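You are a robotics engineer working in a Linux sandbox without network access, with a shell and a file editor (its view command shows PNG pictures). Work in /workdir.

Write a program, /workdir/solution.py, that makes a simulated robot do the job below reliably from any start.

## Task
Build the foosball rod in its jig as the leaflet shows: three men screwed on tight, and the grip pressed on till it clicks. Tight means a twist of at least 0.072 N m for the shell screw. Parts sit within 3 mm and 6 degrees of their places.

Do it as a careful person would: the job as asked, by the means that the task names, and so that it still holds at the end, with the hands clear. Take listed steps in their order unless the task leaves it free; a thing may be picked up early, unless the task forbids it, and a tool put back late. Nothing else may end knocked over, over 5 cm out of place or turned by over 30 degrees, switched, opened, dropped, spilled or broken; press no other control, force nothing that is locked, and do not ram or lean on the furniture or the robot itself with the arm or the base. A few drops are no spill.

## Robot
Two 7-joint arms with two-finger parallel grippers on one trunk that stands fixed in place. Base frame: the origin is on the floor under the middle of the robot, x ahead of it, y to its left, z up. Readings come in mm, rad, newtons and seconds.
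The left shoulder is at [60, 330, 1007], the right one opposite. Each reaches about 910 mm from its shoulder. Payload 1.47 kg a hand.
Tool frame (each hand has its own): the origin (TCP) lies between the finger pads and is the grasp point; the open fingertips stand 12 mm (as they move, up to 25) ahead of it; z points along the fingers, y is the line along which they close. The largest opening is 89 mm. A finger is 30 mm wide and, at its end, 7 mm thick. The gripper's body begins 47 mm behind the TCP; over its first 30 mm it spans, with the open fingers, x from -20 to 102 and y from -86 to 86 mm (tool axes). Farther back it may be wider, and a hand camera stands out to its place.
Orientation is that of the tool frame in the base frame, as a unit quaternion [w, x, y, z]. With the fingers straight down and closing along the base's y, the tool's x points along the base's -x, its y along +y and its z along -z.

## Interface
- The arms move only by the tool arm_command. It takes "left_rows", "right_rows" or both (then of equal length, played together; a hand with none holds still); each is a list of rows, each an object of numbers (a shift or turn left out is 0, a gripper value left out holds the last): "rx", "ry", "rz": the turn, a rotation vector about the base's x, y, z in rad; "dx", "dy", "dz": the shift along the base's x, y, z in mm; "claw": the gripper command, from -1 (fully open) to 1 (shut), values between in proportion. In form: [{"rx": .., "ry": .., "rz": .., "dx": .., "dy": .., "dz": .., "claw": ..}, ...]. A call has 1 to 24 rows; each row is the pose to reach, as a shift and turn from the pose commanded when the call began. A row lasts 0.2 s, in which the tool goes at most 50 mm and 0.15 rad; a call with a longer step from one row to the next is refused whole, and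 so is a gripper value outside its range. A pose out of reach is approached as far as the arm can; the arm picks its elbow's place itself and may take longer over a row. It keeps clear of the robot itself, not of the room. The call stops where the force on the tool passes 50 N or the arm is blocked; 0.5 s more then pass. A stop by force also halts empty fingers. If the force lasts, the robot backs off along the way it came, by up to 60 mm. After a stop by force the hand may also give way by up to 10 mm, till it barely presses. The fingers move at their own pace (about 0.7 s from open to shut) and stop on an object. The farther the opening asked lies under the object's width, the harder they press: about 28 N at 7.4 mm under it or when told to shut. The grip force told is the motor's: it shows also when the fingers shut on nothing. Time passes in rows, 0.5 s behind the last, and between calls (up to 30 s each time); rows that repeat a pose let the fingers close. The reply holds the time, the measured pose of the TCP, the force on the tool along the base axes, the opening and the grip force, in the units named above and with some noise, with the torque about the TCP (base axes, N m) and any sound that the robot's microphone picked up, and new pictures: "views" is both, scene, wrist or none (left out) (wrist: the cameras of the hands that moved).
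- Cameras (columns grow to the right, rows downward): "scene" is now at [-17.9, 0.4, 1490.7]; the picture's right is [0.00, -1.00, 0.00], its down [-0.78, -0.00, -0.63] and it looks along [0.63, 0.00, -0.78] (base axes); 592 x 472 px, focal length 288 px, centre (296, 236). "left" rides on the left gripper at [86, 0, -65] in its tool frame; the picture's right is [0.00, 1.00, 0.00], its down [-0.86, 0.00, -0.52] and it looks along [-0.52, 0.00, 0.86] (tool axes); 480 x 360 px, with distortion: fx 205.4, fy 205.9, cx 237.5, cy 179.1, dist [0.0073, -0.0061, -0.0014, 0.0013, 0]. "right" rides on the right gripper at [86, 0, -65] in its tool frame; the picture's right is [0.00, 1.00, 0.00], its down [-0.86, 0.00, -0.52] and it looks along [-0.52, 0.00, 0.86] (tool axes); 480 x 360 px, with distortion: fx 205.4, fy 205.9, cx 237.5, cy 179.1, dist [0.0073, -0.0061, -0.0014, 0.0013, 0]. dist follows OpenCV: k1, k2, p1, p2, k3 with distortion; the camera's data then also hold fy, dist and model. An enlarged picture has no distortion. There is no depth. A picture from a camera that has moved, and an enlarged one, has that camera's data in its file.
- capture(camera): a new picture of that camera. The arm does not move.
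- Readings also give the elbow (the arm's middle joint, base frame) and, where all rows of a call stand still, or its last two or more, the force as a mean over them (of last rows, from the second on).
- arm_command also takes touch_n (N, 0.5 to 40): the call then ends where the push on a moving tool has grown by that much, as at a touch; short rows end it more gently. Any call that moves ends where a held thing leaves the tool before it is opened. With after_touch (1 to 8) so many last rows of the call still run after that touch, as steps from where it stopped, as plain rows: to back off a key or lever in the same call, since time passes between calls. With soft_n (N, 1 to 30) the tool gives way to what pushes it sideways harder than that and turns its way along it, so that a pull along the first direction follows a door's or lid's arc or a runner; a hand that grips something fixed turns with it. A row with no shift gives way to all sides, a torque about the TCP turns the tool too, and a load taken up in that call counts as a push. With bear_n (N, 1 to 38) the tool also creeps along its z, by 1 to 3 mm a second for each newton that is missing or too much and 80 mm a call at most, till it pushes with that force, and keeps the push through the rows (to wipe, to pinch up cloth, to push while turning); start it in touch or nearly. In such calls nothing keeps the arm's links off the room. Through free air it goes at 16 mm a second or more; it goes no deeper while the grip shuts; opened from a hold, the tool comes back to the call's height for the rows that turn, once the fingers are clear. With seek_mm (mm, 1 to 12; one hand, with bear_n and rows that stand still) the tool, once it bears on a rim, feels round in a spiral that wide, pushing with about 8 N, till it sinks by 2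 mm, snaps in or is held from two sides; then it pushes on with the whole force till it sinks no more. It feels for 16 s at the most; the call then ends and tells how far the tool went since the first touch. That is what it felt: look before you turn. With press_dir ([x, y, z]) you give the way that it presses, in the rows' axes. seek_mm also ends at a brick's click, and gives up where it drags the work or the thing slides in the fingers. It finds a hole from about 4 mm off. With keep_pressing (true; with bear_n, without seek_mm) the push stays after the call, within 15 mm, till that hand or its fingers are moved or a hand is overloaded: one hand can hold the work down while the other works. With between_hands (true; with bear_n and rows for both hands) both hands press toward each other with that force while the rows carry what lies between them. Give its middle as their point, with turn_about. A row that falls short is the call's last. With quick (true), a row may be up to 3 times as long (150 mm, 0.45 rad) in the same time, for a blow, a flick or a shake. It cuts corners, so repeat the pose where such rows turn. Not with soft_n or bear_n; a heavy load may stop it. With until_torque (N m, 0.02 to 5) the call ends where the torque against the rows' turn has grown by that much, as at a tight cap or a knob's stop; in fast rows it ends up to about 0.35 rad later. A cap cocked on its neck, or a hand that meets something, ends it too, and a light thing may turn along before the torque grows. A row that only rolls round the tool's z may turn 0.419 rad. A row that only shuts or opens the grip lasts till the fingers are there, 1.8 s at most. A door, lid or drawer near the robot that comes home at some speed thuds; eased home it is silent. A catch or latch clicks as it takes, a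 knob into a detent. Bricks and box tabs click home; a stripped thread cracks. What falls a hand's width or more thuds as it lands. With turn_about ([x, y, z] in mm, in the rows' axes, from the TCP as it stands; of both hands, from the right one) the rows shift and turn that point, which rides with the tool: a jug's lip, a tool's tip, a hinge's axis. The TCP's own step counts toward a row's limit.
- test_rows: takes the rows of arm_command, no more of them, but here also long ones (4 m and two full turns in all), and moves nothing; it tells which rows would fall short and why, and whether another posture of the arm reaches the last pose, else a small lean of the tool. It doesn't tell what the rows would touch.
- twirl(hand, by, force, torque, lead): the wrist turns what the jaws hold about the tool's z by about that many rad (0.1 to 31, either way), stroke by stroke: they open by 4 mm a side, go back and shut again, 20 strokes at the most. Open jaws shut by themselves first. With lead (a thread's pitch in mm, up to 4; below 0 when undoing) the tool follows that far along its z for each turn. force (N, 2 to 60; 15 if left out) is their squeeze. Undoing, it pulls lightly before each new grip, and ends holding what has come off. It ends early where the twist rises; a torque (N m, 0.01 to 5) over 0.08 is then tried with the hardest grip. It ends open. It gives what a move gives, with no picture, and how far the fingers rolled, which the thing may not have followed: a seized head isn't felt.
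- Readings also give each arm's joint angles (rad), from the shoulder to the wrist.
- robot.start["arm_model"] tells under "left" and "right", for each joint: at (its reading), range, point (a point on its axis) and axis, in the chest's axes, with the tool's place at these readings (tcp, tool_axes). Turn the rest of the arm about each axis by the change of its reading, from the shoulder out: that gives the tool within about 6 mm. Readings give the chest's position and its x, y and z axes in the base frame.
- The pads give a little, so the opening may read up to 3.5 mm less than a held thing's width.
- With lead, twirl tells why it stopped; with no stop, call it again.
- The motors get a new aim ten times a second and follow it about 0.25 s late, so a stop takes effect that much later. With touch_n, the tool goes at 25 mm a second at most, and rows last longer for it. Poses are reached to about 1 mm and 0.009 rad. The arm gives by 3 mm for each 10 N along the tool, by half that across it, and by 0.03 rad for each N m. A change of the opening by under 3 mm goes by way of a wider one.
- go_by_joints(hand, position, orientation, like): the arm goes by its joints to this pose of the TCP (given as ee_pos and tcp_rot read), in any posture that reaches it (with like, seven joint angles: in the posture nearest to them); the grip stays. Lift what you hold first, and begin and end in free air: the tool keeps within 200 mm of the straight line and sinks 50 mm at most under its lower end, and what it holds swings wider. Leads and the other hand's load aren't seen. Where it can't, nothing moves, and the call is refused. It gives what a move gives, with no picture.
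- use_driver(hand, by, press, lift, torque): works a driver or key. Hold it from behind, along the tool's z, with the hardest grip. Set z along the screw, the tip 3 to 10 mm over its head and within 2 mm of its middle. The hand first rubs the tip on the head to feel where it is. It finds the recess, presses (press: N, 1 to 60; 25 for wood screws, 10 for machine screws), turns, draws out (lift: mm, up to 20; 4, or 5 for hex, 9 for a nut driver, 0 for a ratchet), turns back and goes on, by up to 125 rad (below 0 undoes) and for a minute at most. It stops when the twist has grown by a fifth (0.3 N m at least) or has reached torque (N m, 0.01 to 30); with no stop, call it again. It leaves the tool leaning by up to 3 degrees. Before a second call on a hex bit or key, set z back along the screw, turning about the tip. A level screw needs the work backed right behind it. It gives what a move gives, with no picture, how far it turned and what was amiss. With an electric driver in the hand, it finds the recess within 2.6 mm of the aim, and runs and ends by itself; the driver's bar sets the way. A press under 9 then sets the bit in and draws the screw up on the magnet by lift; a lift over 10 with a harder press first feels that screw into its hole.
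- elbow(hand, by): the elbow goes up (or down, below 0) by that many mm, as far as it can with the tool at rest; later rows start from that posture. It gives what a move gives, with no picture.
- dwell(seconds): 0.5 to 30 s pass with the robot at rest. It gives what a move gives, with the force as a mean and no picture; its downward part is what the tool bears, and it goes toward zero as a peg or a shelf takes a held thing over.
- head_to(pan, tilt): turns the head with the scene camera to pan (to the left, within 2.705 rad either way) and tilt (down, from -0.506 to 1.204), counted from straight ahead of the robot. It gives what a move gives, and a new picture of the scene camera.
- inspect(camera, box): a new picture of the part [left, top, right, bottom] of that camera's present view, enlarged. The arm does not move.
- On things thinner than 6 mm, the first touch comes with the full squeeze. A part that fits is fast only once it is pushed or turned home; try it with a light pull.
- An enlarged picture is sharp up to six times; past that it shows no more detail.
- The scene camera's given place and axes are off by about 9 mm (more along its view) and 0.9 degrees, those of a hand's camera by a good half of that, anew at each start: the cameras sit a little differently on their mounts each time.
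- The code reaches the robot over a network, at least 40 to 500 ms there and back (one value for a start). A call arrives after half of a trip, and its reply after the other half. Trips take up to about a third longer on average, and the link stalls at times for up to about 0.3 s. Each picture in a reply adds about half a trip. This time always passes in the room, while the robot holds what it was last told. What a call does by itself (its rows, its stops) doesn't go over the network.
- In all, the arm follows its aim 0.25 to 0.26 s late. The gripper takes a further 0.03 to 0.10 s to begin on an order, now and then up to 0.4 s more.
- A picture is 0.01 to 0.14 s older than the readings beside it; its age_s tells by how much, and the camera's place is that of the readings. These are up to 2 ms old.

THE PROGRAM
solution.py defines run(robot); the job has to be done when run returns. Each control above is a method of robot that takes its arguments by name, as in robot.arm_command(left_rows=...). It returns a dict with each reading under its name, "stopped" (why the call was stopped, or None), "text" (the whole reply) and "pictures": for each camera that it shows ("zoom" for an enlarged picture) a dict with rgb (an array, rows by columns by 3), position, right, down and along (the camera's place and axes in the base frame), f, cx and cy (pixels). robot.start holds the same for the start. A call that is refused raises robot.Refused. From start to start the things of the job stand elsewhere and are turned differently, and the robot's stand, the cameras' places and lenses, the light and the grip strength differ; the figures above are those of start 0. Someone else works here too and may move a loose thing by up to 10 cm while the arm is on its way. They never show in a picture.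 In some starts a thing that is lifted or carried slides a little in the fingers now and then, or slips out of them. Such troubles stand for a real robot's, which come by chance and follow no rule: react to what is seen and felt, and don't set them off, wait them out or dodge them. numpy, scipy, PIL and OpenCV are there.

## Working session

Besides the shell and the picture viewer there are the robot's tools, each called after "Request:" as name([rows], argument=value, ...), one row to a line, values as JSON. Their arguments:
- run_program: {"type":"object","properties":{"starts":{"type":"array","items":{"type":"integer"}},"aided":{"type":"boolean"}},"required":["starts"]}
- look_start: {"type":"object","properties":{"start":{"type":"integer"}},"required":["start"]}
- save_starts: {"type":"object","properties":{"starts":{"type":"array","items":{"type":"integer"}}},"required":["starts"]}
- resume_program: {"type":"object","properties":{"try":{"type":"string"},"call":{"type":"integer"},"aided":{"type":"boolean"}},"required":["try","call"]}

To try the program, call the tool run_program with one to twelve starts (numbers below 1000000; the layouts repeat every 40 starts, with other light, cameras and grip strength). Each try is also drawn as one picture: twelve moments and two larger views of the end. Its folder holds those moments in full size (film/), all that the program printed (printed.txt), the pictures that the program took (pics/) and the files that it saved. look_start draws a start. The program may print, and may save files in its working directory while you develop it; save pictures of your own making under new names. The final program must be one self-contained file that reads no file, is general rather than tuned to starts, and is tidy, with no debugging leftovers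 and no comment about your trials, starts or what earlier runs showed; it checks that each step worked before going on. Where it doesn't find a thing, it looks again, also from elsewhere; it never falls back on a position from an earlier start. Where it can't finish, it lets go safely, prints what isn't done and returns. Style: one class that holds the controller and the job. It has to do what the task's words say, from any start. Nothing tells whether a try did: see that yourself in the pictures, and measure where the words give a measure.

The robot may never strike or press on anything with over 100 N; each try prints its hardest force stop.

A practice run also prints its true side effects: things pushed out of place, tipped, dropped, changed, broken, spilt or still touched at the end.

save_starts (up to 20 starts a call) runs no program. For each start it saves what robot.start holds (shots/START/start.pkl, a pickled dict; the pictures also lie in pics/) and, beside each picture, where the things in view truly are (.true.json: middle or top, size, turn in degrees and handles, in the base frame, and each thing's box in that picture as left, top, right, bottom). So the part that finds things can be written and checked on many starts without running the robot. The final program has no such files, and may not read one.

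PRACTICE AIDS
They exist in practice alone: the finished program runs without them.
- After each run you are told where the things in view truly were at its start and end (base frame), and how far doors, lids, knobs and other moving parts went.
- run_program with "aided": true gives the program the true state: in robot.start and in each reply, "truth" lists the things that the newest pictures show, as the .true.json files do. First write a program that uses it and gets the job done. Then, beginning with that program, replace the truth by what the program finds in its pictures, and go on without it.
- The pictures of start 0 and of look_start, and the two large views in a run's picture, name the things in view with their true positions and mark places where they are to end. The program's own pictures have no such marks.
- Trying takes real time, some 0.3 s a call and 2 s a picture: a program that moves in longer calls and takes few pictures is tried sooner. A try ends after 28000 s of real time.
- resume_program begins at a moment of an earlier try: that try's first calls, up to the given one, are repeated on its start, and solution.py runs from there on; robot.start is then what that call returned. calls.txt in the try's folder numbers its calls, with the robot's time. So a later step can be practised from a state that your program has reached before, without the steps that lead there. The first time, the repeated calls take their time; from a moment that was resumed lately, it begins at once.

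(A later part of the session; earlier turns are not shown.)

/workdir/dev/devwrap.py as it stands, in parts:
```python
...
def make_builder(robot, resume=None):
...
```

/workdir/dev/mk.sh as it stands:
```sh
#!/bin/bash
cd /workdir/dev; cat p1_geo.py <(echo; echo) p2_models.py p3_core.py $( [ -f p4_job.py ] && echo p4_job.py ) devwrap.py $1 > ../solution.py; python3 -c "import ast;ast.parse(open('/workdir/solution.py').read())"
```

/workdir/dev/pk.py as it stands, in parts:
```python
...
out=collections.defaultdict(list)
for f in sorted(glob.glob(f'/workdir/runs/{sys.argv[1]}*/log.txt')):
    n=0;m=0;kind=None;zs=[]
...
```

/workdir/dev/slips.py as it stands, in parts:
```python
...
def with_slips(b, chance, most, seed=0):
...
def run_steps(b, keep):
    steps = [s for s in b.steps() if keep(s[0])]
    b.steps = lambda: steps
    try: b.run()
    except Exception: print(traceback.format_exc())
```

```bash
cd /workdir; cat dev/p3_core.py; cat dev/devwrap.py
```

```text
def reach_margin(hand, tool, wrist_flipped=False):
    """How much farther the arm could stretch at this pose of the tool."""
    toward = tool[:3, 3] - WRIST_BACK * tool[:3, 2] - SHOULDER[hand]
    aside = unit(toward - (toward @ tool[:3, 2]) * tool[:3, 2])
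    return ARM_REACH - np.linalg.norm(toward + WRIST_ASIDE * (aside if wrist_flipped else -aside))


def raised(hand, tool, lift):
    """The pose lifted, and drawn in where the arm would be too short for that."""
    higher = shifted(tool, UP * lift)
    short = min(reach_margin(hand, tool), 25) - reach_margin(hand, higher)
    return shifted(higher, 1.5 * max(short, 0) * unit((SHOULDER[hand] - tool[:3, 3]) * (1, 1, 0)))


def bearing(hand, tool):
    """The direction from the shoulder to the wrist."""
    x, y, _ = tool[:3, 3] - WRIST_BACK * tool[:3, 2] - SHOULDER[hand]
    return np.arctan2(y, x)


def wrist_twist(hand, tool):
    return wrap(heading_and_lean(tool)[0] - bearing(hand, tool))


def within_reach(hand, tool):
    """The arm gets there with the last joint off its stops and the wrist still bent."""
    toward = unit(tool[:3, 3] - WRIST_BACK * tool[:3, 2] - SHOULDER[hand])
    margin = reach_margin(hand, tool)
    return (6 < margin < ARM_REACH - 170 and abs(wrist_twist(hand, tool)) < 2.65
            and np.arcsin(toward @ tool[:3, 2]) < np.interp(margin, (0, 100, 300), (0.85, 0.5, 0.15)))


def strain(hand, tool):
    return 0.15 * abs(wrist_twist(hand, tool)) + max(25 - reach_margin(hand, tool), 0) / 25


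def grasp_options(thing, square):
    """Ways to grip a resting thing: cost, tool pose and the width between the fingers.

    Square ones hold it as it has to be held to be fitted or used.
    """
    frame = thing.pose @ pose(rotation=turn((upper_roll(thing), 0, 0)))
    headings, rolls = (0, np.pi), (0, 0.1, -0.1)
    pitches = [(pitch, 0) for pitch in np.linspace(-0.6, 0.6, 9)]  # each with the grasp's offset across the pads
    depths, least, lift = (12.0, 7.0), 3.5, 1.5
    if is_standing(thing):
        frame, headings, rolls = pose(apply(thing.pose, (24, 0, 0))), np.arange(24) * np.pi / 12, [0]
        spots, depths, least = [(0, (0, 0, 0), 2 * HEAD_RADIUS)], (6.0, 4.0), 4.0
    elif thing.kind == "screw":
        spots, rolls, depths, least, lift = [(0, (24, 0, 0), 2 * HEAD_RADIUS)], (0, 0.15, -0.15), [6.0], 1.0, 0.3
        if square:  # with the fingers' lower corner, so that the hand can stand it up
            headings, rolls, pitches = [np.pi], [0], [(1.0, 12), (1.1, 12)]
        else:
            headings = np.add.outer(headings, (0, 0.3, -0.3)).ravel()
            pitches = [(0.09, 0), (0.09, 12), (0.09, -12), (-0.09, 12), (-0.09, -12), (0.5, 12), (-0.5, -12)]
            spots.append((1.0, (SCREW_LENGTH / 2, 0, 0), SCREW_LENGTH))
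    elif thing.kind == "driver":
        spots, rolls = [(0, (-58, 0, 0), HANDLE_WIDTH)], np.linspace(-0.45, 0.45, 7)
        if square:
            headings, pitches, depths = [np.pi], [(-0.27, 0)], [12.0]
    elif thing.kind == "grip":
        spots = [(abs(x + 15) / 40, (x, 0, 0), GRIP_WIDTH) for x in (-15, 0, -30, 15, 30)[:3 if square else 5]]
        rolls = np.linspace(-0.48, 0.48, 9)
        if square:
            headings, pitches = [np.pi], pitches[2:-2]
    else:
        torso = apply(inverse(frame) @ thing.pose, BODIES[thing.kind][0])
        width, top, least = np.ptp(torso[:, 1]), torso[:, 2].max(), 1.0
        y = torso[:, 1].max() - width / 2
        spots = [(abs(x + 5) / 40, (x, y, top), width) for x in ((-5, -15, 5, -25) if width > 20 else (-20, -5))]
        if width > 20:
            spots += [(2.0, (39, 0, top), 22.0), (2.0, (-56, 0, top), 23.0)]
        if square and is_overturned(thing):
            spots = []
        elif square:
            headings, rolls, pitches = [0], [0], [(0, 0), (0.12, 0), (-0.12, 0)]
            spots = [(0, (-26, 0, top), width)]
            if thing.kind == "back":
                spots, depths, lift = [(abs(x + 2) / 40, (x, 0, top), width) for x in (-2, -14)], [12.0], 4.8
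        elif is_overturned(thing):
            pitches.append((1.1, 8))
    cloud = apply(thing.pose, CLOUDS[thing.kind])
    floors = [(normal, (cloud @ normal).min() + lift) for normal in (UP, frame[:3, 2])]
    for (cost, point, width), heading, (pitch, aside), roll, depth in product(spots, headings, pitches, rolls, depths):
        rotation = frame[:3, :3] @ tool_axes(heading + (width == SCREW_LENGTH) * np.pi / 2) @ turn((roll, 0, 0)) @ turn((0, pitch, 0))
        tool = pose(apply(frame, point) + rotation @ (aside, 0, depth - finger_reach(width)), rotation)
        tips = apply(tool, corners((-15, 15), np.array([-1, 1]) * (width / 2 + 11), [finger_reach(width)]))
        if rotation[2, 2] < -0.3:
            back = max(0, *((level - (tips @ normal).min()) / -(rotation[:, 2] @ normal) for normal, level in floors))
            if depth - back >= least and (depth == depths[0] or back == 0):
                lean = np.abs(np.arcsin(rotation[2, :2])) @ (3, 5)
                yield cost + lean + abs(aside) / 12 + (depths[0] - depth) / 4, tool @ pose((0, 0, -back)), width


def held_as(thing, tool):
    """The thing's pose in the tool's frame, once the pads have centred it and turned its sides square to them."""
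    in_hand = inverse(tool) @ thing.pose
    if abs(in_hand[1, 0]) < 0.9:
        x, across = unit(in_hand[:3, 0] * (1, 0, 1)), np.array([0.0, 1.0, 0.0])
        if thing.kind in SHELLS and abs(in_hand[1, 2]) > 0.7:
            y = np.cross(across * np.sign(in_hand[1, 2]), x)
        else:
            y = across * np.copysign(1, in_hand[1, 1])
        in_hand[:3, :3] = np.c_[x, y, np.cross(x, y)]
    sides = apply(in_hand, np.vstack(BODIES[thing.kind][:4]))[:, 1]
    return shifted(in_hand, (0, -(sides.min() + sides.max()) / 2, 0))


def way_out(tool):
    """Upward, but without moving the fingers toward what lies between them."""
    return unit(UP - tool[2, 1] * tool[:3, 1])


def driving_pose(in_hand, tip, azimuth):
    """The tool's pose that holds the screwdriver upright on a point, the fingers pointing to azimuth."""
    x, y, _ = STANDING.T @ in_hand[2, :3]
    rotation = turn(UP * (azimuth - np.arctan2(y, x))) @ STANDING.T
    return pose(tip - rotation @ DRIVER_TIP, rotation) @ inverse(in_hand)


def outward(hand, point):
    return np.arctan2(*(point - SHOULDER[hand])[1::-1])


def azimuth_of(tool):
    return np.arctan2(tool[1, 2], tool[0, 2])


def driving_span(hand, head):
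    """How far the hand can circle round a screw to either side."""
    return max((span for span in np.arange(0.5, 1.12, 0.05) if reach_margin(
        hand, driving_pose(DRIVER_IN_HAND, head + UP * 10, outward(hand, head) + span), True) > 8), default=0.0)


def cheapest(plans):
    return min(filter(None, plans), key=lambda plan: plan.cost, default=None)


class Trouble(Exception):
    """A step has not worked."""


class Slipped(Trouble):
    """A thing has left the fingers."""


class OutOfReach(Trouble):
    """An arm has fallen short of a pose."""


class RodBuilder:
    """The controller and the job."""

    def __init__(self, robot):
        self.robot = robot
        self.readings = dict(robot.start)
        self.cameras = dict(robot.start["pictures"])
        self.mounts = {}
        for hand in HANDS:
            view = make_view(self.cameras[hand])
            self.mounts[hand] = inverse(self.tool(hand)) @ pose(view.position, view.axes)
        self.mount_error = {camera: np.zeros(6) for camera in CAMERAS}
        self.sightings = []
        self.jig = None
        self.things = []
        self.surveyed = False
        self.last_seen = []
        self.leaflet = []
        self.clutter = np.zeros((0, 3))
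        self.held = {hand: None for hand in HANDS}
        self.failed_grasps = []
        self.holes_tried = set()
        self.driver_home = None
        self.heard = ""

    # ---------------------------------------------------------------- readings

    def call(self, control, **arguments):
        reply = getattr(self.robot, control)(**arguments)
        self.readings.update(reply)
        self.heard += reply.get("heard", "")
        return reply

    def tool(self, hand):
        w, x, y, z = self.readings[hand + "_tcp_rot"]
        return pose(self.readings[hand + "_ee_pos"], Rotation.from_quat([x, y, z, w]).as_matrix())

    def opening(self, hand):
        return self.readings[hand + "_gripper_width"]

    def force(self, hand):
        return np.array(self.readings[hand + "_contact_force"])

    def in_jig(self, point):
        return apply(inverse(self.jig), point)

    # ------------------------------------------------------------------ motion

    def path(self, hand, goal):
        """The poses on the way to a goal, by share of the way, and the turn that it takes."""
        start = self.tool(hand)
        (heading, lean), (end_heading, end_lean) = heading_and_lean(start), heading_and_lean(goal)
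        twist = SIDE[hand] * self.readings[hand + "_joint angles"][6]
        twist += wrap(wrist_twist(hand, start) - twist)
        change = wrap(end_heading - heading)
        if abs(change) > 0.5:
            change = wrist_twist(hand, goal) - twist + bearing(hand, goal) - bearing(hand, start)

        def at(share):
            return pose(start[:3, 3] + share * (goal[:3, 3] - start[:3, 3]),
                        tool_axes(heading + share * change, lean + share * (end_lean - lean)))

        return at, np.hypot(change, 1.3 * np.linalg.norm(end_lean - lean))

    def move(self, goals, step=40.0, hold=0, opening=None, **options):
        """Moves the hands together in straight lines; gives why they stopped early, or None."""
        paths = {hand: self.path(hand, goal) for hand, goal in goals.items()}
        count = max(max(angle / 0.13, np.linalg.norm(at(1)[:3, 3] - at(0)[:3, 3]) / step)
                    for at, angle in paths.values())
        shares = np.r_[np.linspace(0, 1, int(count) + 2), np.ones(hold)]
        for first in range(0, len(shares) - 1, 22):
            rows = {hand + "_rows": [make_row(at(shares[first]), at(share), opening)
                                     for share in shares[first + 1:first + 23]]
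                    for hand, (at, _) in paths.items()}
            stopped = self.call("arm_command", **rows, **options)["stopped"]
            if stopped:
                return stopped
        return None

    def go(self, goals, **options):
        """A move through free air, which has to arrive."""
        for _ in range(3):
            stopped = self.move(goals, **options)
            self.check_load()
            if stopped and "force" in stopped:
                raise Trouble("a hand met something on its way")
            if all(gap(self.tool(hand), goal) < 5 for hand, goal in goals.items()):
                return
        raise OutOfReach("a pose is out of reach")

    def swing_to(self, hand, goal, wrist_bend=None):
        """Goes by the joints, which also brings the elbow back up."""
        margins, margin = (0, 160, 330, 450), reach_margin(hand, goal)
        shoulder, elbow = (np.interp(margin, margins, angles)
                           for angles in ((1.1, 0.43, -0.06, -0.5), (0.7, 1.89, 2.56, 2.9)))
        like = [-SIDE[hand] * bearing(hand, goal), shoulder, 0, elbow, 0,
                wrist_bend or np.pi - shoulder - elbow, SIDE[hand] * wrist_twist(hand, goal)]
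        x, y, z, w = Rotation.from_matrix(goal[:3, :3]).as_quat().tolist()
        try:
            self.call("go_by_joints", hand=hand, position=goal[:3, 3].tolist(), orientation=[w, x, y, z],
                      like=[float(angle) for angle in like])
        except self.robot.Refused:
            pass
        self.check_load()
        if gap(self.tool(hand), goal) > 10:
            self.go({hand: goal})

    def follow(self, hand, poses, **options):
        """Passes through poses that lie no more than a row apart."""
        start = self.tool(hand)
        return self.call("arm_command", **{hand + "_rows": [make_row(start, at) for at in poses]}, **options)["stopped"]

    def above(self, hand, tool, level):
        """The pose lifted until all that the hand carries is over a level."""
        return raised(hand, tool, max(level - self.lowest(hand, tool), 0.0))

    def rise(self, hand, level):
        goal = self.above(hand, self.tool(hand), level)
        if gap(goal, self.tool(hand)) > 3:
            self.go({hand: goal}, step=30)

    def dip(self, hand, goal):
        """How much lower the hand's load hangs on the way to a goal than at both ends."""
        at, _ = self.path(hand, goal)
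        hangs = np.array([at(share)[2, 3] - self.lowest(hand, at(share)) for share in np.linspace(0, 1, 9)])
        return np.max(hangs - np.linspace(hangs[0], hangs[-1], 9))

    def travel(self, hand, goal, opening=None, alone=True):
        """Up, across over whatever stands in between, and down to the goal."""
        other = HANDS[hand == "left"]
        if alone:
            self.park(other)
        level = self.top_between(self.tool(hand)[:3, 3], goal[:3, 3]) + 12
        if self.held[hand] or gap(self.tool(hand), goal) < 110:
            try:
                self.rise(hand, level + self.dip(hand, goal))
                self.go({hand: self.above(hand, goal, level + self.dip(hand, goal))}, opening=opening, hold=1)
                if gap(self.tool(hand), goal) > 3:
                    self.go({hand: goal}, step=15, hold=1)
                return
            except OutOfReach:
                pass
        self.rise(hand, level + SWING_SAG)
        self.swing_to(hand, self.above(hand, goal, level + SWING_SAG))
        self.go({hand: goal}, step=25, opening=opening, hold=1)

    def park(self, *hands):
        for hand in hands:
            goal = pose(PARKING[hand], tool_axes(SIDE[hand] * np.pi / 2))
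            if gap(self.tool(hand), goal) > 20:
                self.rise(hand, self.top_between(self.tool(hand)[:3, 3], PARKING[hand]) + 12 + SWING_SAG)
                self.swing_to(hand, goal)

    def lowest(self, hand, tool):
        points = hand_corners(30.0)
        if self.held[hand]:
            points = np.vstack([points, apply(self.held[hand].in_hand, CLOUDS[self.held[hand].kind])])
        return apply(tool, points)[:, 2].min()

    def top_between(self, start, end):
        if self.jig is None:
            return -np.inf
        points = self.obstacles()
        way = (end - start)[:2]
        share = np.clip((points[:, :2] - start[:2]) @ way / max(way @ way, 1e-9), 0, 1)
        near = np.linalg.norm(points[:, :2] - start[:2] - np.outer(share, way), axis=1) < 110
        near &= points[:, 2] < self.jig[2, 3] + 60
        return points[near, 2].max(initial=self.jig[2, 3] + 15)

    def obstacles(self, but=None):
        held = [but, *self.held.values()]
        return np.vstack([apply(self.jig, FIXTURE_CLOUD), self.clutter] + [
            apply(thing.pose, CLOUDS[thing.kind]) for thing in self.things
            if not any(thing is other for other in held)])

    def check_load(self):
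        for hand, thing in self.held.items():
            if thing and self.opening(hand) < thing.gripped_width - 3.5:
                thing.pose, self.held[hand] = self.held_pose(hand), None
                raise Slipped(f"the {NAMES[thing.kind]} slipped out of the {hand} hand")

    # ----------------------------------------------------------------- looking

    def aim(self, camera):
        """The camera's view as it stands now, without taking a picture."""
        picture = dict(self.cameras[camera])
        if camera in HANDS:
            place = self.tool(camera) @ self.mounts[camera]
            picture.update(zip(("right", "down", "along", "position"), place[:3].T))
        return make_view(picture, self.mount_error[camera])

    def enlarge(self, camera, middle, zoom):
        size = np.array(self.cameras[camera]["rgb"].shape[1::-1])
        half = size / 2 / np.clip(zoom, 1, 6)
        middle = np.clip(middle, half, size - half)
        box = np.clip(np.round([*(middle - half), *(middle + half)]), 0, [*size, *size])
        picture = self.call("inspect", camera=camera, box=box.tolist())["pictures"]["zoom"]
        view = make_view(picture, self.mount_error[camera])
        if camera in HANDS:
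            view.hidden = [apply(self.tool(camera), box_corners(box + FINGER_MARGIN))
                           for box in finger_boxes(self.opening(camera))]
        return view

    def look(self, camera, points):
        """An enlarged picture that holds these points."""
        view = self.aim(camera)
        size = np.array(view.rgb.shape[1::-1])
        pixels = np.clip(project(view, points), 0, size)
        low, high = pixels.min(0), pixels.max(0)
        return self.enlarge(camera, (low + high) / 2, (size / np.maximum(high - low, 1)).min())

    # ------------------------------------------------------------- calibration

    def sight_label(self, camera, index, window):
        frame = self.jig @ pose(LABELS[index])
        half = np.array(LABEL_SIZE) / 2 + window
        if not in_picture(self.aim(camera), project(self.aim(camera), frame[:3, 3]), 20):
            return False
        view = self.look(camera, apply(frame, corners(*np.c_[-half, half], [0])))
        pixel = find_label(view, frame, window, 0.4 if camera == "scene" else 0.15)
        if pixel is not None:
            self.sightings.append((camera, {**view.picture, "rgb": None}, index, pixel))
            self.adjust()
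        return pixel is not None

    def adjust(self):
        """Fits the jig's pose and the cameras' mounting errors to all sightings of its labels."""
        spread = np.array([5.0, 5.0, 5.0, 0.008, 0.008, 0.008])

        def misses(values):
            jig, errors = flat(values[:3], values[3]), dict(zip(CAMERAS, values[4:].reshape(3, 6)))
            result = [errors[camera] / spread / (1.5 if camera == "scene" else 1) for camera in CAMERAS]
            result.append([(values[2] - USUAL_HEIGHT) / 15, values[3]])
            for camera, picture, index, pixel in self.sightings:
                view, label = make_view(picture, errors[camera]), apply(jig, LABELS[index])
                miss = (project(view, label) - pixel) / 0.6
                result.append(miss / (1 + (miss / 4) ** 2) ** 0.25)
            return np.concatenate(result)

        first = np.r_[self.jig[:3, 3], yaw_of(self.jig), np.ravel([self.mount_error[c] for c in CAMERAS])]
        values = least_squares(misses, first, x_scale=np.r_[3, 3, 3, 0.006, np.tile(spread, 3)]).x
        self.jig = flat(values[:3], values[3])
        self.mount_error = dict(zip(CAMERAS, values[4:].reshape(3, 6)))

    def turn_head(self, pan, tilt):
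        self.cameras["scene"] = self.call("head_to", pan=pan, tilt=tilt)["pictures"]["scene"]

    def locate_jig(self):
        for pan, tilt in ((0.0, 0.85), (0.4, 0.85), (-0.4, 0.85), (0.0, 0.6)):
            self.turn_head(pan, tilt)
            self.jig, self.sightings = find_jig(self.aim("scene"), USUAL_HEIGHT), []
            if self.jig is not None and sum(self.sight_label("scene", i, 45) for i in (1, 0, 2)) >= 2:
                return
        self.jig = None
        raise Trouble("the jig is not to be seen")

    def calibrate(self, hand):
        """Looks at two of the jig's labels from all round, to learn how the hand's camera sits."""
        pair = (1, 1 + int(SIDE[hand]))
        middle = apply(self.jig, LABELS[list(pair)].mean(0))
        heading, count = outward(hand, middle), 0
        for index, (twist, lean, distance) in enumerate((
                (2.3, 0, 240), (0.8, 0.35, 170), (-0.8, -0.35, 260), (-2.3, 0, 170),
                (-1.5, 0.3, 220), (0, 0, 170), (1.5, -0.3, 220))):
            rotation = tool_axes(heading - SIDE[hand] * twist, turn(UP * heading)[:, 0] * lean)
            tool = pose(middle - rotation @ apply(self.mounts[hand], (0, 0, distance)), rotation)
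            if within_reach(hand, tool):
                self.travel(hand, tool)
                self.call("dwell", seconds=0.5)
                for label in pair:
                    count += self.sight_label(hand, label, np.interp(count, (0, 2, 5), (40, 32, 8)))
            if count >= 8:
                return
        raise Trouble(f"the {hand} camera does not find the jig's labels")

    def table_views(self):
        """The whole table in enlarged pictures of the scene camera."""
        view = self.aim("scene")
        pixels = project(view, apply(self.jig, corners(*TABLE, [-PLATE_THICK])))
        size = np.array(view.rgb.shape[1::-1])
        low, high = np.clip(pixels.min(0) - 4, 0, size), np.clip(pixels.max(0) + 4, 0, size)
        zoom = min(size[1] / (high[1] - low[1]), 4.5)
        width = size[0] / zoom
        count = int(np.ceil((high[0] - low[0] - 12) / (width - 12)))
        return [self.enlarge("scene", (column, (low[1] + high[1]) / 2), zoom)
                for column in np.linspace(low[0] + width / 2, high[0] - width / 2, count)]


# ---- development only
import pickle, sys, time, traceback, json
np.set_printoptions(suppress=True, precision=2, linewidth=200)
def note(*a):
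    print(*a, file=LOG); LOG.flush()
class Spy:
    def __init__(s, robot, n=0):
        s.r, s.n, s.start, s.Refused = robot, n, robot.start, robot.Refused
    def __getattr__(s, name):
        f = getattr(s.r, name)
        def g(**k):
            try:
                o = f(**k)
            except s.Refused as e:
                note('   REFUSED', name, e); raise
            s.n += 1
            hs = [h for h in HANDS if (h + '_rows' in k or k.get('hand') == h) and h + '_ee_pos' in o]
            opts = {a: b for a, b in k.items() if 'rows' not in a}
            t = ' '.join(f"{h[0]}x{len(k.get(h+'_rows',[]))} {np.round(o[h+'_ee_pos'],1).tolist()} F{o[h+'_contact_force']} T{o[h+'_ft_torque']} w{o[h+'_gripper_width']} g{o[h+'_grasp_force']}" + (f" q{np.round(o[h+'_joint angles'],2).tolist()}" if len(k.get(h+'_rows',[]))>5 else '') for h in hs)
            extra = [l for l in o['text'].split('\n') if not l.startswith(('left_', 'right_', 'time:', 'chest', 'head pan', 'stopped', 'left joints allow', 'right joints allow')) and l != o.get('stopped')] if name not in ('inspect', 'capture', 'head_to') else ''
            note(f"   #{s.n} t{o.get('time',0):.0f} {name.replace('arm_command','')} {opts or ''} {t}", 'STOP:' + o['stopped'].replace('the force on the tool changed by as much as was asked','touch')[:160] if o.get('stopped') else '', ' | '.join(extra)[:400])
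            return o
        return g
def checkpoint(b, tag=''):
    d = {k: v for k, v in b.__dict__.items() if k not in ('robot','steps')}
    d['readings'] = {k: v for k, v in d['readings'].items() if k != 'pictures'}
    pickle.dump(d, open(f'ck_{b.robot.n}.pkl', 'wb')); note('CHECKPOINT', b.robot.n, tag)
def make_builder(robot, resume=None):
    global LOG
    LOG = open('log.txt', 'w')
    if resume:
        import glob
        b = RodBuilder.__new__(RodBuilder)
        b.__dict__.update(pickle.load(open(glob.glob(f'/workdir/runs/{resume[0]}*/ck_{resume[1]}.pkl')[0], 'rb')))
        b.robot = Spy(robot, resume[1]); b.readings.update(robot.start)
        return b
    return RodBuilder(Spy(robot))
def debug_fit(view, kind, guess, place, share, b):
    im = view.rgb.copy(); pts, n = outline(view, MODELS[kind], place)
    for p in project(view, apply(place, pts)): cv2.circle(im, tuple(np.round(p*16).astype(int)), 10, (0,255,0), -1, cv2.LINE_AA, 4)
    cv2.imwrite(f'fit_{b.robot.n:04d}.jpg', im[..., ::-1])
    pickle.dump((view, kind, guess, place, b.jig), open(f'fit_{b.robot.n:04d}.pkl', 'wb'))
    d = inverse(guess) @ place
    note(f'FIT {kind} {share:.2f} moved', d[:3,3], np.round(turn_vector(d[:3,:3])*1000).astype(int), 'in jig', np.round(b.in_jig(place[:3,3]),1))
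def spy_on(name, after=None, before=None):
    f = getattr(RodBuilder, name)
    def g(b, *a, **k):
        if before: before(b, *a, **k)
        o = f(b, *a, **k)
        if after: after(b, o, *a, **k)
        return o
    setattr(RodBuilder, name, g)
spy_on('refit', lambda b, o, hand, kind, guess, *a, **k: debug_fit(o.view, kind, guess, o.pose, o.share, b))
spy_on('slide_in', lambda b, o, hand, place, way, *a, **k: note('SLID short', round(way @ (place - b.held_pose(hand))[:3,3], 2), b.in_jig(b.held_pose(hand)[:3,3])))
spy_on('tuck_in', lambda b, o, hand, home: note('TUCKED', apply(inverse(home), b.held_pose(hand)[:3,3])))
spy_on('find_mouth', lambda b, o, grip: note('MOUTH toward', b.jig[:3,:3].T @ grip.pose[:3,0]))
spy_on('draw_driver', lambda b, o, hand, head: note('DRAWN'))
spy_on('feel_height', lambda b, o, *a, **k: note('HEIGHT', round(o, 2)))
spy_on('twist_felt', lambda b, o, hand, head: note('TWIST', round(o, 3), 'tip', b.in_jig(apply(b.held_pose(hand), DRIVER_TIP)), 'az', round(np.arctan2(b.tool(hand)[1,2], b.tool(hand)[0,2]), 2)))
spy_on('survey', lambda b, o: note('SURVEY', [(t.kind, *np.round(b.in_jig(middle_of(t))[:2]).astype(int).tolist(), round(float(t.share), 2)) for t in b.things if not t.done and hasattr(t, 'share')], len(b.clutter)))
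_sp = search_pose
def search_pose(views, kind, centre, support, known):
    t0 = time.time(); thing, score = _sp(views, kind, centre, support, known); b = support.__self__
    note('SEARCH', kind, 'at', b.in_jig(centre).round(), 'score', round(score, 2), 'share', round(thing.share, 2), 'found', b.in_jig(middle_of(thing)).round(1), 'x', (b.jig[:3,:3].T @ thing.pose[:3,0]).round(2), 'zz', round(thing.pose[2,2], 2), f'{time.time()-t0:.0f}s')
    ims = []
    for v in views:
        im = v.rgb.copy()
        for p in project(v, apply(thing.pose, outline(v, MODELS[kind], thing.pose)[0])): cv2.circle(im, tuple(np.round(p*16).astype(int)), 12, (0,255,0), -1, cv2.LINE_AA, 4)
        ims.append(cv2.resize(im, (320, 240), interpolation=cv2.INTER_AREA))
    im = np.hstack(ims + [ims[0]*0]*(3-len(ims))); cv2.putText(im, f'{b.robot.n} {kind} {score:.2f}', (2,14), 0, 0.5, (255,255,0), 1)
    cv2.imwrite(f'search_{b.robot.n:04d}_{kind}.jpg', im[..., ::-1])
    pickle.dump((views, kind, centre, b.jig, known), open(f'search_{b.robot.n:04d}_{kind}.pkl', 'wb'))
    return thing, score
spy_on('drag', before=lambda b, t: note('DRAG', t.kind, b.in_jig(middle_of(t)).round()))
spy_on('turn_over', before=lambda b, t: note('TURNOVER', t.kind, b.in_jig(middle_of(t)).round()))
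spy_on('calibrate', lambda b, o, hand: note('CAL', b.jig[:3,3], round(yaw_of(b.jig), 4), b.mount_error[hand]*[1,1,1,1000,1000,1000]))
spy_on('pick', before=lambda b, p: note('PICK', p.thing.kind, p.hand, round(p.cost, 1), 'at', np.round(b.in_jig(middle_of(p.thing))), 'to', np.round(b.in_jig(p.goal[:3,3]))))
spy_on('attempt', before=lambda b, name, step: (checkpoint(b, f'== {name} (real {time.time()-T0:.0f} s)')))
T0 = time.time()
_print = print
def print(*a, **k):
    if 'file' not in k: _print('TROUBLE' if ': ' in str(a[0]) else '', *a, file=LOG); LOG.flush()
    _print(*a, **k)
def run_from(robot, resume=None, first=None, last=None):
    b = make_builder(robot, resume)
    if first or last:
        steps = list(b.steps()); names = [n for n, _ in steps]
        steps = steps[names.index(first) if first else 0:names.index(last)+1 if last else None]
        b.steps = lambda: steps
    try:
        b.run()
    except Exception:
        print(traceback.format_exc())
    return b
def shot(b, hand, head, tag):
    v=b.look(hand,head+corners(*[(-12,12)]*3)); c=np.round(project(v,head)).astype(int)
    o=np.clip(c-(60,75),0,(360,240)); im=cv2.resize(v.rgb[o[1]:o[1]+120,o[0]:o[0]+120],None,fx=2,fy=2,interpolation=cv2.INTER_CUBIC)
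    tip=apply(b.held_pose(hand),DRIVER_TIP)
    for p,c in ((tip,(0,255,0)),(head,(0,255,255))):
        q=(project(v,p)-o+.5)*2-.5; cv2.circle(im,tuple(np.round(q).astype(int)),2,c,-1)
    cv2.imwrite(f'shot_{b.robot.n:04d}.png',im[...,::-1])
    tr=[(x['centre'],x['yaw']) for x in b.readings.get('truth',[]) if 'shell screw' in x['name'] and np.linalg.norm((x['centre']-head)[:2])<6]
    note(tag,'tip-head',tip-head,tr)
spy_on('set_driver', lambda b, o, hand, nest, az: shot(b, hand, o, 'SET'))
spy_on('sweep', lambda b, o, hand, head, az: shot(b, hand, head, 'SWEPT'))
_bc = bore_contrast
def bore_contrast(view, end):
    c = _bc(view, end); note('BORE', round(c, 2), end[:3,0], round(unit(view.position-end[:3,3])@end[:3,0], 2)); return c
```

```bash
cd /workdir; grep -H "slipped out" runs/03[0-6]*/log.txt | sed 's/runs\///; s/\/log.txt//' | cut -c1-150; grep -n "^[A-Z_, ]* = " dev/p1_geo.py dev/p2_models.py | cut -c1-170
```

```text
035_start13:TROUBLE tightening the middle screw: the screwdriver slipped out of the left hand
035_start13:TROUBLE the grip: the grip slipped out of the right hand
035_start13:TROUBLE the grip: the grip slipped out of the right hand
035_start20:TROUBLE tightening the left screw: the screwdriver slipped out of the left hand
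035_start20:TROUBLE inserting the right screw: the screw slipped out of the left hand
dev/p1_geo.py:17:UP = np.array([0.0, 0.0, 1.0])
dev/p2_models.py:5:USUAL_HEIGHT = 760.0  # of the plate above the floor; only a first guess for the search
dev/p2_models.py:6:PLATE_THICK = 18.0
dev/p2_models.py:7:NESTS = (-190.0, 0.0, 190.0)
dev/p2_models.py:8:LABELS = np.array([(-87.0, y, 0.0) for y in NESTS])
dev/p2_models.py:9:LABEL_SIZE = (11.0, 26.0)
dev/p2_models.py:10:BOLTS = [*product((-81, 44), (-95, 95), [0]), (-149, 86, -5), (-149, 194, -5), (121, -200, -14), (121, 200, -14)]
dev/p2_models.py:11:STOP_FACE = 451.4
dev/p2_models.py:12:SHELL_THICK = 12.4
dev/p2_models.py:13:HOLE = np.array([-19.0, 0.0, SHELL_THICK])
dev/p2_models.py:14:NEST_CORNER = np.array([23.0, 16.0, -SHELL_THICK])  # the corner of a back shell that enters its nest first
dev/p2_models.py:15:NEST_TILT = np.array([-0.11, 0.065, 0.0])
dev/p2_models.py:16:PECKS = [np.vstack([(0, 0), ring(*circle)]) for circle in ((0, 1), (1.3, 5), (1.3, 5, np.pi), (2.6, 10))]  # round the aim
dev/p2_models.py:17:ROD_LENGTH, ROD_RADIUS = 900.0, 8.0
dev/p2_models.py:18:ROD_ON_REST = np.array([121.0, 0.0, 2.0])
dev/p2_models.py:19:GRIP_LENGTH, GRIP_WIDTH, GRIP_DEPTH = 110.0, 31.0, 60.0
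dev/p2_models.py:20:SCREW_LENGTH, HEAD_HEIGHT, HEAD_RADIUS, SHANK_RADIUS = 26.0, 4.0, 4.5, 2.5
dev/p2_models.py:21:TWIST = 0.13  # N m; well over the 0.072 that counts as tight
dev/p2_models.py:22:WIND_UP = 1.2  # N m for each rad that the hand gives while the screw stands still
dev/p2_models.py:23:TABLE = ((-213.0, 330.0), (-625.0, 625.0))
dev/p2_models.py:24:FIXTURES = [  # x range, y range, top
dev/p2_models.py:33:NAMES = {"back": "back shell", "front": "front shell", "rod": "rod", "screw": "screw", "grip": "grip",
dev/p2_models.py:35:KIT = {"back": 3, "front": 3, "grip": 1, "driver": 1, "screw": 3}
dev/p2_models.py:36:SHELLS = ("back", "front")
dev/p2_models.py:37:ATTEMPTS, SWEEPS = 7, 6
dev/p2_models.py:81:FRONT, BACK = half_man(1), half_man(-1)
dev/p2_models.py:82:STRIPE = np.array([(x, y, SHELL_THICK + 0.1) for x, y in ((0.9, -14.6), (8.1, -14.6), (8.1, 14.6), (0.9, 14.6))])
dev/p2_models.py:83:PEG = np.vstack([np.c_[ring(2.5, 8) + (16, 0), np.full(8, z)] for z in (0, 6)])
dev/p2_models.py:84:OCTAGON = GRIP_WIDTH / 2 / np.cos(np.pi / 8)
dev/p2_models.py:85:GRIP = lathe([(-55, OCTAGON - 2), (-53, OCTAGON), (53, OCTAGON), (55, OCTAGON - 2)], 8, np.pi / 8)
dev/p2_models.py:86:SCREW_HEAD = lathe([(22, HEAD_RADIUS), (24.7, HEAD_RADIUS), (26, 3.4)])
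dev/p2_models.py:87:SCREW_SHANK = lathe([(0, 2.0), (0.6, SHANK_RADIUS), (22, SHANK_RADIUS)])
dev/p2_models.py:88:ROD = lathe([(-450, ROD_RADIUS), (450, ROD_RADIUS)], 12)
dev/p2_models.py:89:BUMPER = lathe([(415, 11.5), (440, 11.5)], 24)
dev/p2_models.py:90:DRIVER_TIP, HANDLE_WIDTH = np.array([103.0, 0.0, 0.0]), 33.0
dev/p2_models.py:91:BLADE_END = [(88, 3), (99, 2.5), (103, 0.6)]
dev/p2_models.py:92:DRIVER = [lathe([(-102, 6), (-100, 12), (-96, 15.5), (-90, 16.6), (-60, 16.6), (-42, 15.8), (-20, 12.6)], 24),
dev/p2_models.py:95:BODIES = {"back": BACK + [PEG], "front": FRONT, "grip": [GRIP], "screw": [SCREW_HEAD, SCREW_SHANK],
dev/p2_models.py:97:NOT_RED = {**BODIES, "back": BACK[3:], "front": [FRONT[3], STRIPE], "grip": []}
dev/p2_models.py:98:CLOUDS = {kind: np.vstack([filled(part, 6.0 if kind == "rod" else 3.0) for part in parts])
dev/p2_models.py:100:FIXTURE_BODIES = [corners(x, y, (-PLATE_THICK, top)) for x, y, top in FIXTURES]
dev/p2_models.py:101:FIXTURE_MARKS = ([label + corners((-7, 7), (-15, 15), [0]) for label in LABELS]
dev/p2_models.py:103:FIXTURE_CLOUD = np.vstack([filled(body, 5.0) for body in FIXTURE_BODIES])
dev/p2_models.py:104:LEAFLET = np.array([(x, y, z) for x, z in ((0, 0), (145, 0), (145, 268)) for y in (-213, 213)], float)
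dev/p2_models.py:105:LEAFLET_CLOUD = filled(LEAFLET, 9.0)
dev/p2_models.py:106:MODELS = {
dev/p2_models.py:120:IN_HAND = {  # the model that shows how a thing sits in the fingers, how freely and how far it may have moved
dev/p2_models.py:125:SEARCH = {  # the map that shows a thing, the thing's points on it, the search's step, and its pitches and rolls
dev/p2_models.py:133:STANDING = turn((0, -np.pi / 2, 0))
dev/p2_models.py:134:DRIVER_IN_HAND = pose((-55.9, 0, 28.2), turn((0, np.pi + 0.27, 0)))
dev/p2_models.py:147:RESTING = {"screw": pose(UP * 1.7, turn((0, -0.11, 0))), "driver": laid("driver", turn((0, 0.07, 0))),
dev/p2_models.py:202:HANDS = ("left", "right")
dev/p2_models.py:203:SIDE = {"left": 1.0, "right": -1.0}
dev/p2_models.py:204:CAMERAS = HANDS + ("scene",)
dev/p2_models.py:205:SHOULDER = {hand: np.array([60.0, 330.0 * SIDE[hand], 1007.0]) for hand in HANDS}
dev/p2_models.py:206:PARKING = {hand: np.array([300.0, 560.0 * SIDE[hand], 1060.0]) for hand in HANDS}
dev/p2_models.py:207:FULL_OPENING = 89.0
dev/p2_models.py:208:SWING_SAG = 50.0
dev/p2_models.py:209:FINGER_MARGIN = np.array([[-1.0], [1.0]])
dev/p2_models.py:210:WRIST_BACK, WRIST_ASIDE, ARM_REACH = 247.0, 76.0, 637.0
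```

```bash
cd /workdir; python3 - <<'E'
s=open('dev/slips.py').read()
open('dev/x19.py','w').write(s+'''
def run(robot):
    b = make_builder(robot)
    with_slips(b, {'driver': 1.0, 'screw': 0.5}, 1, 3)
    run_steps(b, lambda n: True)
''')
E
dev/mk.sh x19.py; cat dev/lg.py
```

```text
import sys,re,glob
# lg.py RUN [from to [brief]]
for f in sorted(glob.glob(f'/workdir/runs/{sys.argv[1]}*/log.txt')):
  a,b=(int(sys.argv[2]),int(sys.argv[3])) if len(sys.argv)>3 else (0,1e9)
  brief=len(sys.argv)<4 or len(sys.argv)>4
  n=0; print('#####',f)
  for l in open(f):
    m=re.match(r'\s+#(\d+)',l)
    if m: n=int(m.group(1))
    if l.startswith('CHECKPOINT'): n=int(l.split()[1])
    if not a<=n<=b or 'inspect' in l: continue
    if brief and m and not re.search('STOP(?!.*touch)|reach|heard|sound|twirl|seek',l): continue

    l=re.sub(r"go_by_joints \{'hand': '(\w+)'.*?\}",r'joints',l)
    l=re.sub(r"'turn_about': \[[^\]]*\]",'',l); l=re.sub(r"'press_dir': \[[^\]]*\]",'',l)
    l=l.replace(', ',',').replace('stopped in ','').replace("; the rest was not run",'').replace("; the commanded pose now lies on the row's line,as far along as the tool got",'')
    l=re.sub(r'\s+',' ',l).replace('[ ','[')
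    print((l.strip() if m else f'[{n}] '+l.strip())[:400 if 'twirl' in l or 'seek' in l or 'SURVEY' in l else 210])
```

Request:
run_program(starts=[54,55,56,57], aided=true)

```text
start 54: the program ran to its end; ended at 2415 s after 1615 calls; force stops 0; side effects: none; picture: runs/041_start54/film.png
truly, at the start (base frame, mm): foosball man back shell middle [589.0, 344.0, 749.0], turned 8.0 degrees; foosball man front shell middle [559.0, -262.0, 746.0], turned -96.0 degrees; foosball man back shell middle [624.0, 548.0, 749.0], turned -114.0 degrees; foosball man front shell middle [570.0, -335.0, 746.0], turned 108.0 degrees; foosball man back shell middle [566.0, 448.0, 749.0], turned -86.0 degrees; foosball man front shell middle [662.0, -472.0, 746.0], turned -52.0 degrees; spare foosball rod middle [814.0, 20.0, 760.0], turned 180.0 degrees; shell screw middle [517.0, 35.0, 753.0], turned 103.0 degrees; shell screw middle [510.0, 273.0, 753.0], turned 12.0 degrees; shell screw middle [511.0, 179.0, 753.0], turned 100.0 degrees; rod grip middle [755.0, -379.0, 756.0], turned -24.0 degrees; cross screwdriver middle [556.0, -68.0, 755.0], turned 90.0 degrees
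truly, at the end (base frame, mm): foosball man back shell middle [675.0, -170.0, 767.0], turned -90.0 degrees; foosball man front shell middle [675.0, -170.0, 777.0], turned -90.0 degrees; foosball man back shell middle [675.0, 20.0, 767.0], turned -91.0 degrees; foosball man front shell middle [676.0, 211.0, 777.0], turned -91.0 degrees; foosball man back shell middle [676.0, 210.0, 767.0], turned -90.0 degrees; foosball man front shell middle [675.0, 21.0, 777.0], turned -91.0 degrees; spare foosball rod middle [693.0, 20.0, 771.0], turned 180.0 degrees; shell screw middle [674.0, 20.0, 775.0], turned -93.0 degrees; shell screw middle [510.0, 273.0, 753.0], turned 12.0 degrees; shell screw middle [511.0, 179.0, 753.0], turned 100.0 degrees; rod grip middle [755.0, -379.0, 756.0], turned -24.0 degrees
the middle back shell: the back shell is not where it was
tightening the middle screw: the screwdriver slipped out of the right hand
tightening the middle screw: no loose screwdriver is to be seen
tightening the middle screw: no loose screwdriver is to be seen
tightening the middle screw: no loose screwdriver is to be seen
tightening the middle screw: no loose screwdriver is to be seen
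tightening the middle screw: no loose screwdriver is to be seen
tightening the middle screw: no loose screwdriver is to be seen
Not done: tightening the middle screw; starting the left screw; tightening the left screw; starting the right screw; tightening the right screw; putting the screwdriver back; the grip

start 55: the program ran to its end; ended at 2886 s after 1479 calls; force stops 0; side effects: none; picture: runs/041_start55/film.png
truly, at the start (base frame, mm): foosball man back shell middle [589.0, 222.0, 749.0], turned -94.0 degrees; foosball man front shell middle [612.0, -368.0, 746.0], turned -97.0 degrees; foosball man back shell middle [575.0, 291.0, 749.0], turned -83.0 degrees; foosball man front shell middle [544.0, -449.0, 746.0], turned 90.0 degrees; foosball man back shell middle [567.0, 400.0, 749.0], turned 24.0 degrees; foosball man front shell middle [569.0, -537.0, 746.0], turned 131.0 degrees; spare foosball rod middle [814.0, -80.0, 760.0], turned 180.0 degrees; shell screw middle [515.0, 107.0, 753.0], turned 34.0 degrees; shell screw middle [501.0, 424.0, 753.0], turned 172.0 degrees; shell screw middle [512.0, -100.0, 753.0], turned 86.0 degrees; rod grip middle [669.0, -505.0, 756.0], turned -22.0 degrees; cross screwdriver middle [558.0, -172.0, 755.0], turned 86.0 degrees
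truly, at the end (base frame, mm): foosball man back shell middle [675.0, 110.0, 767.0], turned -90.0 degrees; foosball man front shell middle [675.0, -270.0, 777.0], turned -90.0 degrees; foosball man back shell middle [675.0, -80.0, 767.0], turned -90.0 degrees; foosball man front shell middle [675.0, 110.0, 777.0], turned -90.0 degrees; foosball man back shell middle [675.0, -270.0, 767.0], turned -90.0 degrees; foosball man front shell middle [675.0, -79.0, 777.0], turned -91.0 degrees; spare foosball rod middle [693.0, -80.0, 771.0], turned 180.0 degrees; shell screw middle [673.0, -270.0, 775.0], turned -17.0 degrees; shell screw middle [674.0, 110.0, 775.0], turned 71.0 degrees; shell screw middle [674.0, -80.0, 775.0], turned 56.0 degrees; rod grip middle [597.0, -621.0, 756.0], turned 160.0 degrees
tightening the middle screw: the screwdriver slipped out of the right hand
tightening the left screw: the screwdriver slipped out of the right hand
tightening the right screw: the screwdriver slipped out of the right hand
tightening the right screw: no loose screwdriver is to be seen
tightening the right screw: no loose screwdriver is to be seen
tightening the right screw: no loose screwdriver is to be seen
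tightening the right screw: no loose screwdriver is to be seen
tightening the right screw: no loose screwdriver is to be seen
tightening the right screw: no loose screwdriver is to be seen
Not done: tightening the right screw; putting the screwdriver back; the grip

start 56: the program ran to its end; ended at 1492 s after 914 calls; force stops 0; side effects: none; picture: runs/041_start56/film.png
truly, at the start (base frame, mm): foosball man back shell middle [472.0, 228.0, 749.0], turned -74.0 degrees; foosball man front shell middle [475.0, -383.0, 746.0], turned -77.0 degrees; foosball man back shell middle [491.0, 427.0, 749.0], turned 97.0 degrees; foosball man front shell middle [448.0, -523.0, 746.0], turned -148.0 degrees; foosball man back shell middle [478.0, 303.0, 749.0], turned -89.0 degrees; foosball man front shell middle [622.0, -563.0, 746.0], turned -160.0 degrees; spare foosball rod middle [714.0, -80.0, 760.0], turned 180.0 degrees; shell screw middle [424.0, -47.0, 753.0], turned 161.0 degrees; shell screw middle [447.0, 131.0, 753.0], turned -123.0 degrees; shell screw middle [409.0, 5.0, 753.0], turned 90.0 degrees; rod grip middle [614.0, -421.0, 756.0], turned -26.0 degrees; cross screwdriver middle [421.0, -231.0, 755.0], turned 87.0 degrees
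truly, at the end (base frame, mm): foosball man back shell middle [575.0, -80.0, 767.0], turned -90.0 degrees; foosball man front shell middle [575.0, -269.0, 777.0], turned -90.0 degrees; foosball man back shell middle [575.0, -270.0, 767.0], turned -90.0 degrees; foosball man front shell middle [575.0, -80.0, 777.0], turned -90.0 degrees; foosball man back shell middle [576.0, 110.0, 767.0], turned -90.0 degrees; foosball man front shell middle [576.0, 111.0, 777.0], turned -90.0 degrees; spare foosball rod middle [593.0, -80.0, 771.0], turned 180.0 degrees; shell screw middle [574.0, -80.0, 775.0], turned 164.0 degrees; shell screw middle [447.0, 131.0, 753.0], turned -123.0 degrees; shell screw middle [409.0, 5.0, 753.0], turned 90.0 degrees; rod grip middle [528.0, -560.0, 756.0], turned -20.0 degrees
tightening the middle screw: the screwdriver slipped out of the right hand
tightening the middle screw: no loose screwdriver is to be seen
tightening the middle screw: no loose screwdriver is to be seen
tightening the middle screw: no loose screwdriver is to be seen
tightening the middle screw: no loose screwdriver is to be seen
tightening the middle screw: no loose screwdriver is to be seen
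tightening the middle screw: no loose screwdriver is to be seen
Not done: tightening the middle screw; starting the left screw; tightening the left screw; starting the right screw; tightening the right screw; putting the screwdriver back; the grip

start 57: the program ran to its end; ended at 3232 s after 1543 calls; force stops 0; side effects: fr driver on the floor; picture: runs/041_start57/film.png
truly, at the start (base frame, mm): foosball man back shell middle [476.0, 292.0, 749.0], turned 120.0 degrees; foosball man front shell middle [518.0, -305.0, 746.0], turned -93.0 degrees; foosball man back shell middle [484.0, 392.0, 749.0], turned -106.0 degrees; foosball man front shell middle [572.0, -433.0, 746.0], turned 150.0 degrees; foosball man back shell middle [450.0, 517.0, 749.0], turned -60.0 degrees; foosball man front shell middle [429.0, -464.0, 746.0], turned -170.0 degrees; spare foosball rod middle [714.0, 20.0, 760.0], turned -180.0 degrees; shell screw middle [419.0, 187.0, 753.0], turned -169.0 degrees; shell screw middle [675.0, 168.0, 753.0], turned 114.0 degrees; shell screw middle [679.0, -72.0, 753.0], turned 115.0 degrees; rod grip middle [784.0, -352.0, 756.0], turned -5.0 degrees; cross screwdriver middle [445.0, -28.0, 755.0], turned 99.0 degrees
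truly, at the end (base frame, mm): foosball man back shell middle [575.0, -170.0, 767.0], turned -90.0 degrees; foosball man front shell middle [575.0, -170.0, 777.0], turned -90.0 degrees; foosball man back shell middle [575.0, 20.0, 767.0], turned -91.0 degrees; foosball man front shell middle [575.0, 20.0, 777.0], turned -90.0 degrees; foosball man back shell middle [575.0, 210.0, 767.0], turned -90.0 degrees; foosball man front shell middle [575.0, 211.0, 777.0], turned -90.0 degrees; spare foosball rod middle [593.0, 20.0, 771.0], turned 180.0 degrees; shell screw middle [419.0, 187.0, 753.0], turned -169.0 degrees; shell screw middle [574.0, 210.0, 775.0], turned -154.0 degrees; shell screw middle [574.0, 20.0, 775.0], turned 95.0 degrees; rod grip middle [784.0, -352.0, 756.0], turned -5.0 degrees
the middle back shell: the back shell has shifted in the fingers
the middle back shell: the back shell slipped out of the left hand
the screw slipped out of the right hand
starting the middle screw: no screw stands in the hole
tightening the middle screw: the screwdriver slipped out of the left hand
the screw slipped out of the left hand
starting the left screw: no screw stands in the hole
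starting the left screw: the screw could not be gripped where it lay
starting the left screw: the screw has shifted in the fingers
tightening the left screw: the screwdriver slipped out of the left hand
tightening the left screw: no loose screwdriver is to be seen
tightening the left screw: no loose screwdriver is to be seen
tightening the left screw: no loose screwdriver is to be seen
tightening the left screw: no loose screwdriver is to be seen
tightening the left screw: no loose screwdriver is to be seen
tightening the left screw: no loose screwdriver is to be seen
Not done: tightening the left screw; starting the right screw; tightening the right screw; putting the screwdriver back; the grip
```

```bash
cd /workdir; for s in 54 55 56 57; do echo == $s; grep -E "^(DROP|LANDED|SEARCH driver)" runs/041_start$s/log.txt | head -9 | cut -c1-170; ls runs/041_start$s | grep -vE "^(fit|ck|shot|search)" | tr '\n' ' '; done
```

```text
== 54
DROP driver from [-161.  -93.   42.]
SEARCH driver at [-168.  -47.    0.] score 0.97 share 0.33 found [-222.8  -44.3   -6.8] x [-0.09  0.93 -0.36] zz 0.9 1s
SEARCH driver at [-223.  -44.   -7.] score 0.85 share 0.32 found [-222.5 -110.5   -7.2] x [ 0.01 -0.98 -0.19] zz 0.98 1s
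SEARCH driver at [107. 228.   0.] score 0.67 share 0.3 found [128.5 191.8  10.3] x [ 0.03 -0.99 -0.16] zz 0.96 1s
SEARCH driver at [128. 192.  10.] score 0.65 share 0.3 found [125.7 181.7  -0.5] x [ 0.03 -0.98 -0.19] zz 0.92 1s
SEARCH driver at [106. 169.  -0.] score 0.67 share 0.28 found [119.  195.2  -3.4] x [ 0.13  0.95 -0.27] zz 0.95 1s
SEARCH driver at [119. 195.  -3.] score 0.73 share 0.26 found [112.5 197.1   8.2] x [ 0.01  0.99 -0.11] zz 0.98 1s
SEARCH driver at [-151.  125.    0.] score 0.63 share 0.24 found [-142.8  116.3   22.4] x [-0.11 -0.96  0.27] zz 0.9 1s
SEARCH driver at [-143.  116.   22.] score 0.62 share 0.26 found [-142.1  116.8   22.8] x [-0.12 -0.96  0.25] zz 0.95 1s
calls.txt drop_0477.pkl drop_0477.png film film.png log.txt pics printed.txt solution.py == 55
DROP driver from [-136.  -87.   63.]
SEARCH driver at [-148. -155.    0.] score 1.47 share 0.91 found [-143.9 -127.6   -3.6] x [ 0.06  1.   -0.04] zz 0.97 1s
SEARCH driver at [-144. -128.   -4.] score 1.49 share 0.93 found [-143.7 -127.5   -3.2] x [ 0.06  1.   -0.04] zz 0.95 1s
LANDED driver (array([-142.,  -89.,   -3.]), 87.0, 0) mine (array([-144., -127.,   -3.]), 87, np.float64(0.93))
DROP driver from [-161.  -95.   45.]
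SEARCH driver at [-142.  -41.    0.] score 1.69 share 0.95 found [-149.6  -65.6   -4.9] x [-0.34 -0.94 -0.06] zz 1.0 1s
SEARCH driver at [-150.  -66.   -5.] score 1.69 share 0.95 found [-149.6  -65.6   -5.1] x [-0.34 -0.94 -0.07] zz 0.98 1s
LANDED driver (array([-163., -102.,   -3.]), -111.0, 22) mine (array([-150.,  -66.,   -5.]), -110, np.float64(0.95))
DROP driver from [ -24. -183.  191.]
calls.txt drop_0402.pkl drop_0402.png drop_0548.pkl drop_0548.png drop_0695.pkl drop_0695.png film film.png log.txt pics printed.txt solution.py == 56
DROP driver from [-170. -144.   62.]
SEARCH driver at [-183. -210.    0.] score 0.9 share 0.23 found [-197.8 -195.1   14.9] x [ 0.45 -0.87  0.21] zz 0.97 1s
SEARCH driver at [-198. -195.   15.] score 0.9 share 0.21 found [-198.6 -175.4   21.5] x [-0.41  0.82  0.4 ] zz 0.91 1s
SEARCH driver at [-156.  -66.   -8.] score 0.63 share 0.33 found [-213.5 -125.    13.4] x [ 0.08 -0.98 -0.19] zz 0.97 1s
SEARCH driver at [-213. -125.   13.] score 0.96 share 0.33 found [-201.  -194.7   -2. ] x [ 0.27 -0.95 -0.13] zz 0.94 1s
LANDED driver (array([-176., -149.,   -3.]), 86.0, 0) mine None
SEARCH driver at [-183. -211.    0.] score 0.95 share 0.2 found [-193.  -217.8   11.5] x [0.61 0.75 0.27] zz 0.96 1s
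SEARCH driver at [-193. -218.   12.] score 0.93 share 0.22 found [-197.9 -195.8    6.7] x [ 0.5  -0.86  0.12] zz 0.99 1s
SEARCH driver at [-156.  -66.   -8.] score 0.63 share 0.3 found [-216.3  -89.7    9.2] x [0.19 0.95 0.24] zz 0.97 1s
calls.txt drop_0368.pkl drop_0368.png film film.png log.txt pics printed.txt solution.py == 57
DROP screw from [ 65. -73.  37.]
LANDED screw (array([ 87., -91.,  -5.]), 121.0, 0) mine (array([ 86., -91.,  -1.]), -170, np.float64(0.81))
DROP driver from [-147.  -29.   73.]
SEARCH driver at [-123.  -99.    0.] score 1.08 share 0.68 found [-123.3  -72.4   -2.4] x [-0.28  0.93 -0.24] zz 0.97 1s
SEARCH driver at [-123.  -72.   -2.] score 1.07 share 0.67 found [-123.4  -71.9   -2.4] x [-0.29  0.92 -0.26] zz 0.96 1s
SEARCH driver at [105. 227.   0.] score 0.61 share 0.31 found [122.5 180.1   0.2] x [-0.14 -0.95 -0.28] zz 0.91 1s
SEARCH driver at [122. 180.   0.] score 0.63 share 0.41 found [121.1 195.2   0. ] x [ 0.11 -0.98  0.19] zz 0.98 1s
SEARCH driver at [-149.   77.   -8.] score 0.66 share 0.39 found [-148.9  112.4   -3. ] x [-0.02 -0.98 -0.19] zz 0.94 1s
SEARCH driver at [-149.  112.   -3.] score 0.62 share 0.38 found [-149.7  125.3   -5.1] x [-0.01 -0.99 -0.11] zz 0.97 1s
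calls.txt drop_0366.pkl drop_0366.png drop_0482.pkl drop_0482.png drop_0696.pkl drop_0696.png drop_0901.pkl drop_0901.png film film.png log.txt pics printed.txt solution.py 
```

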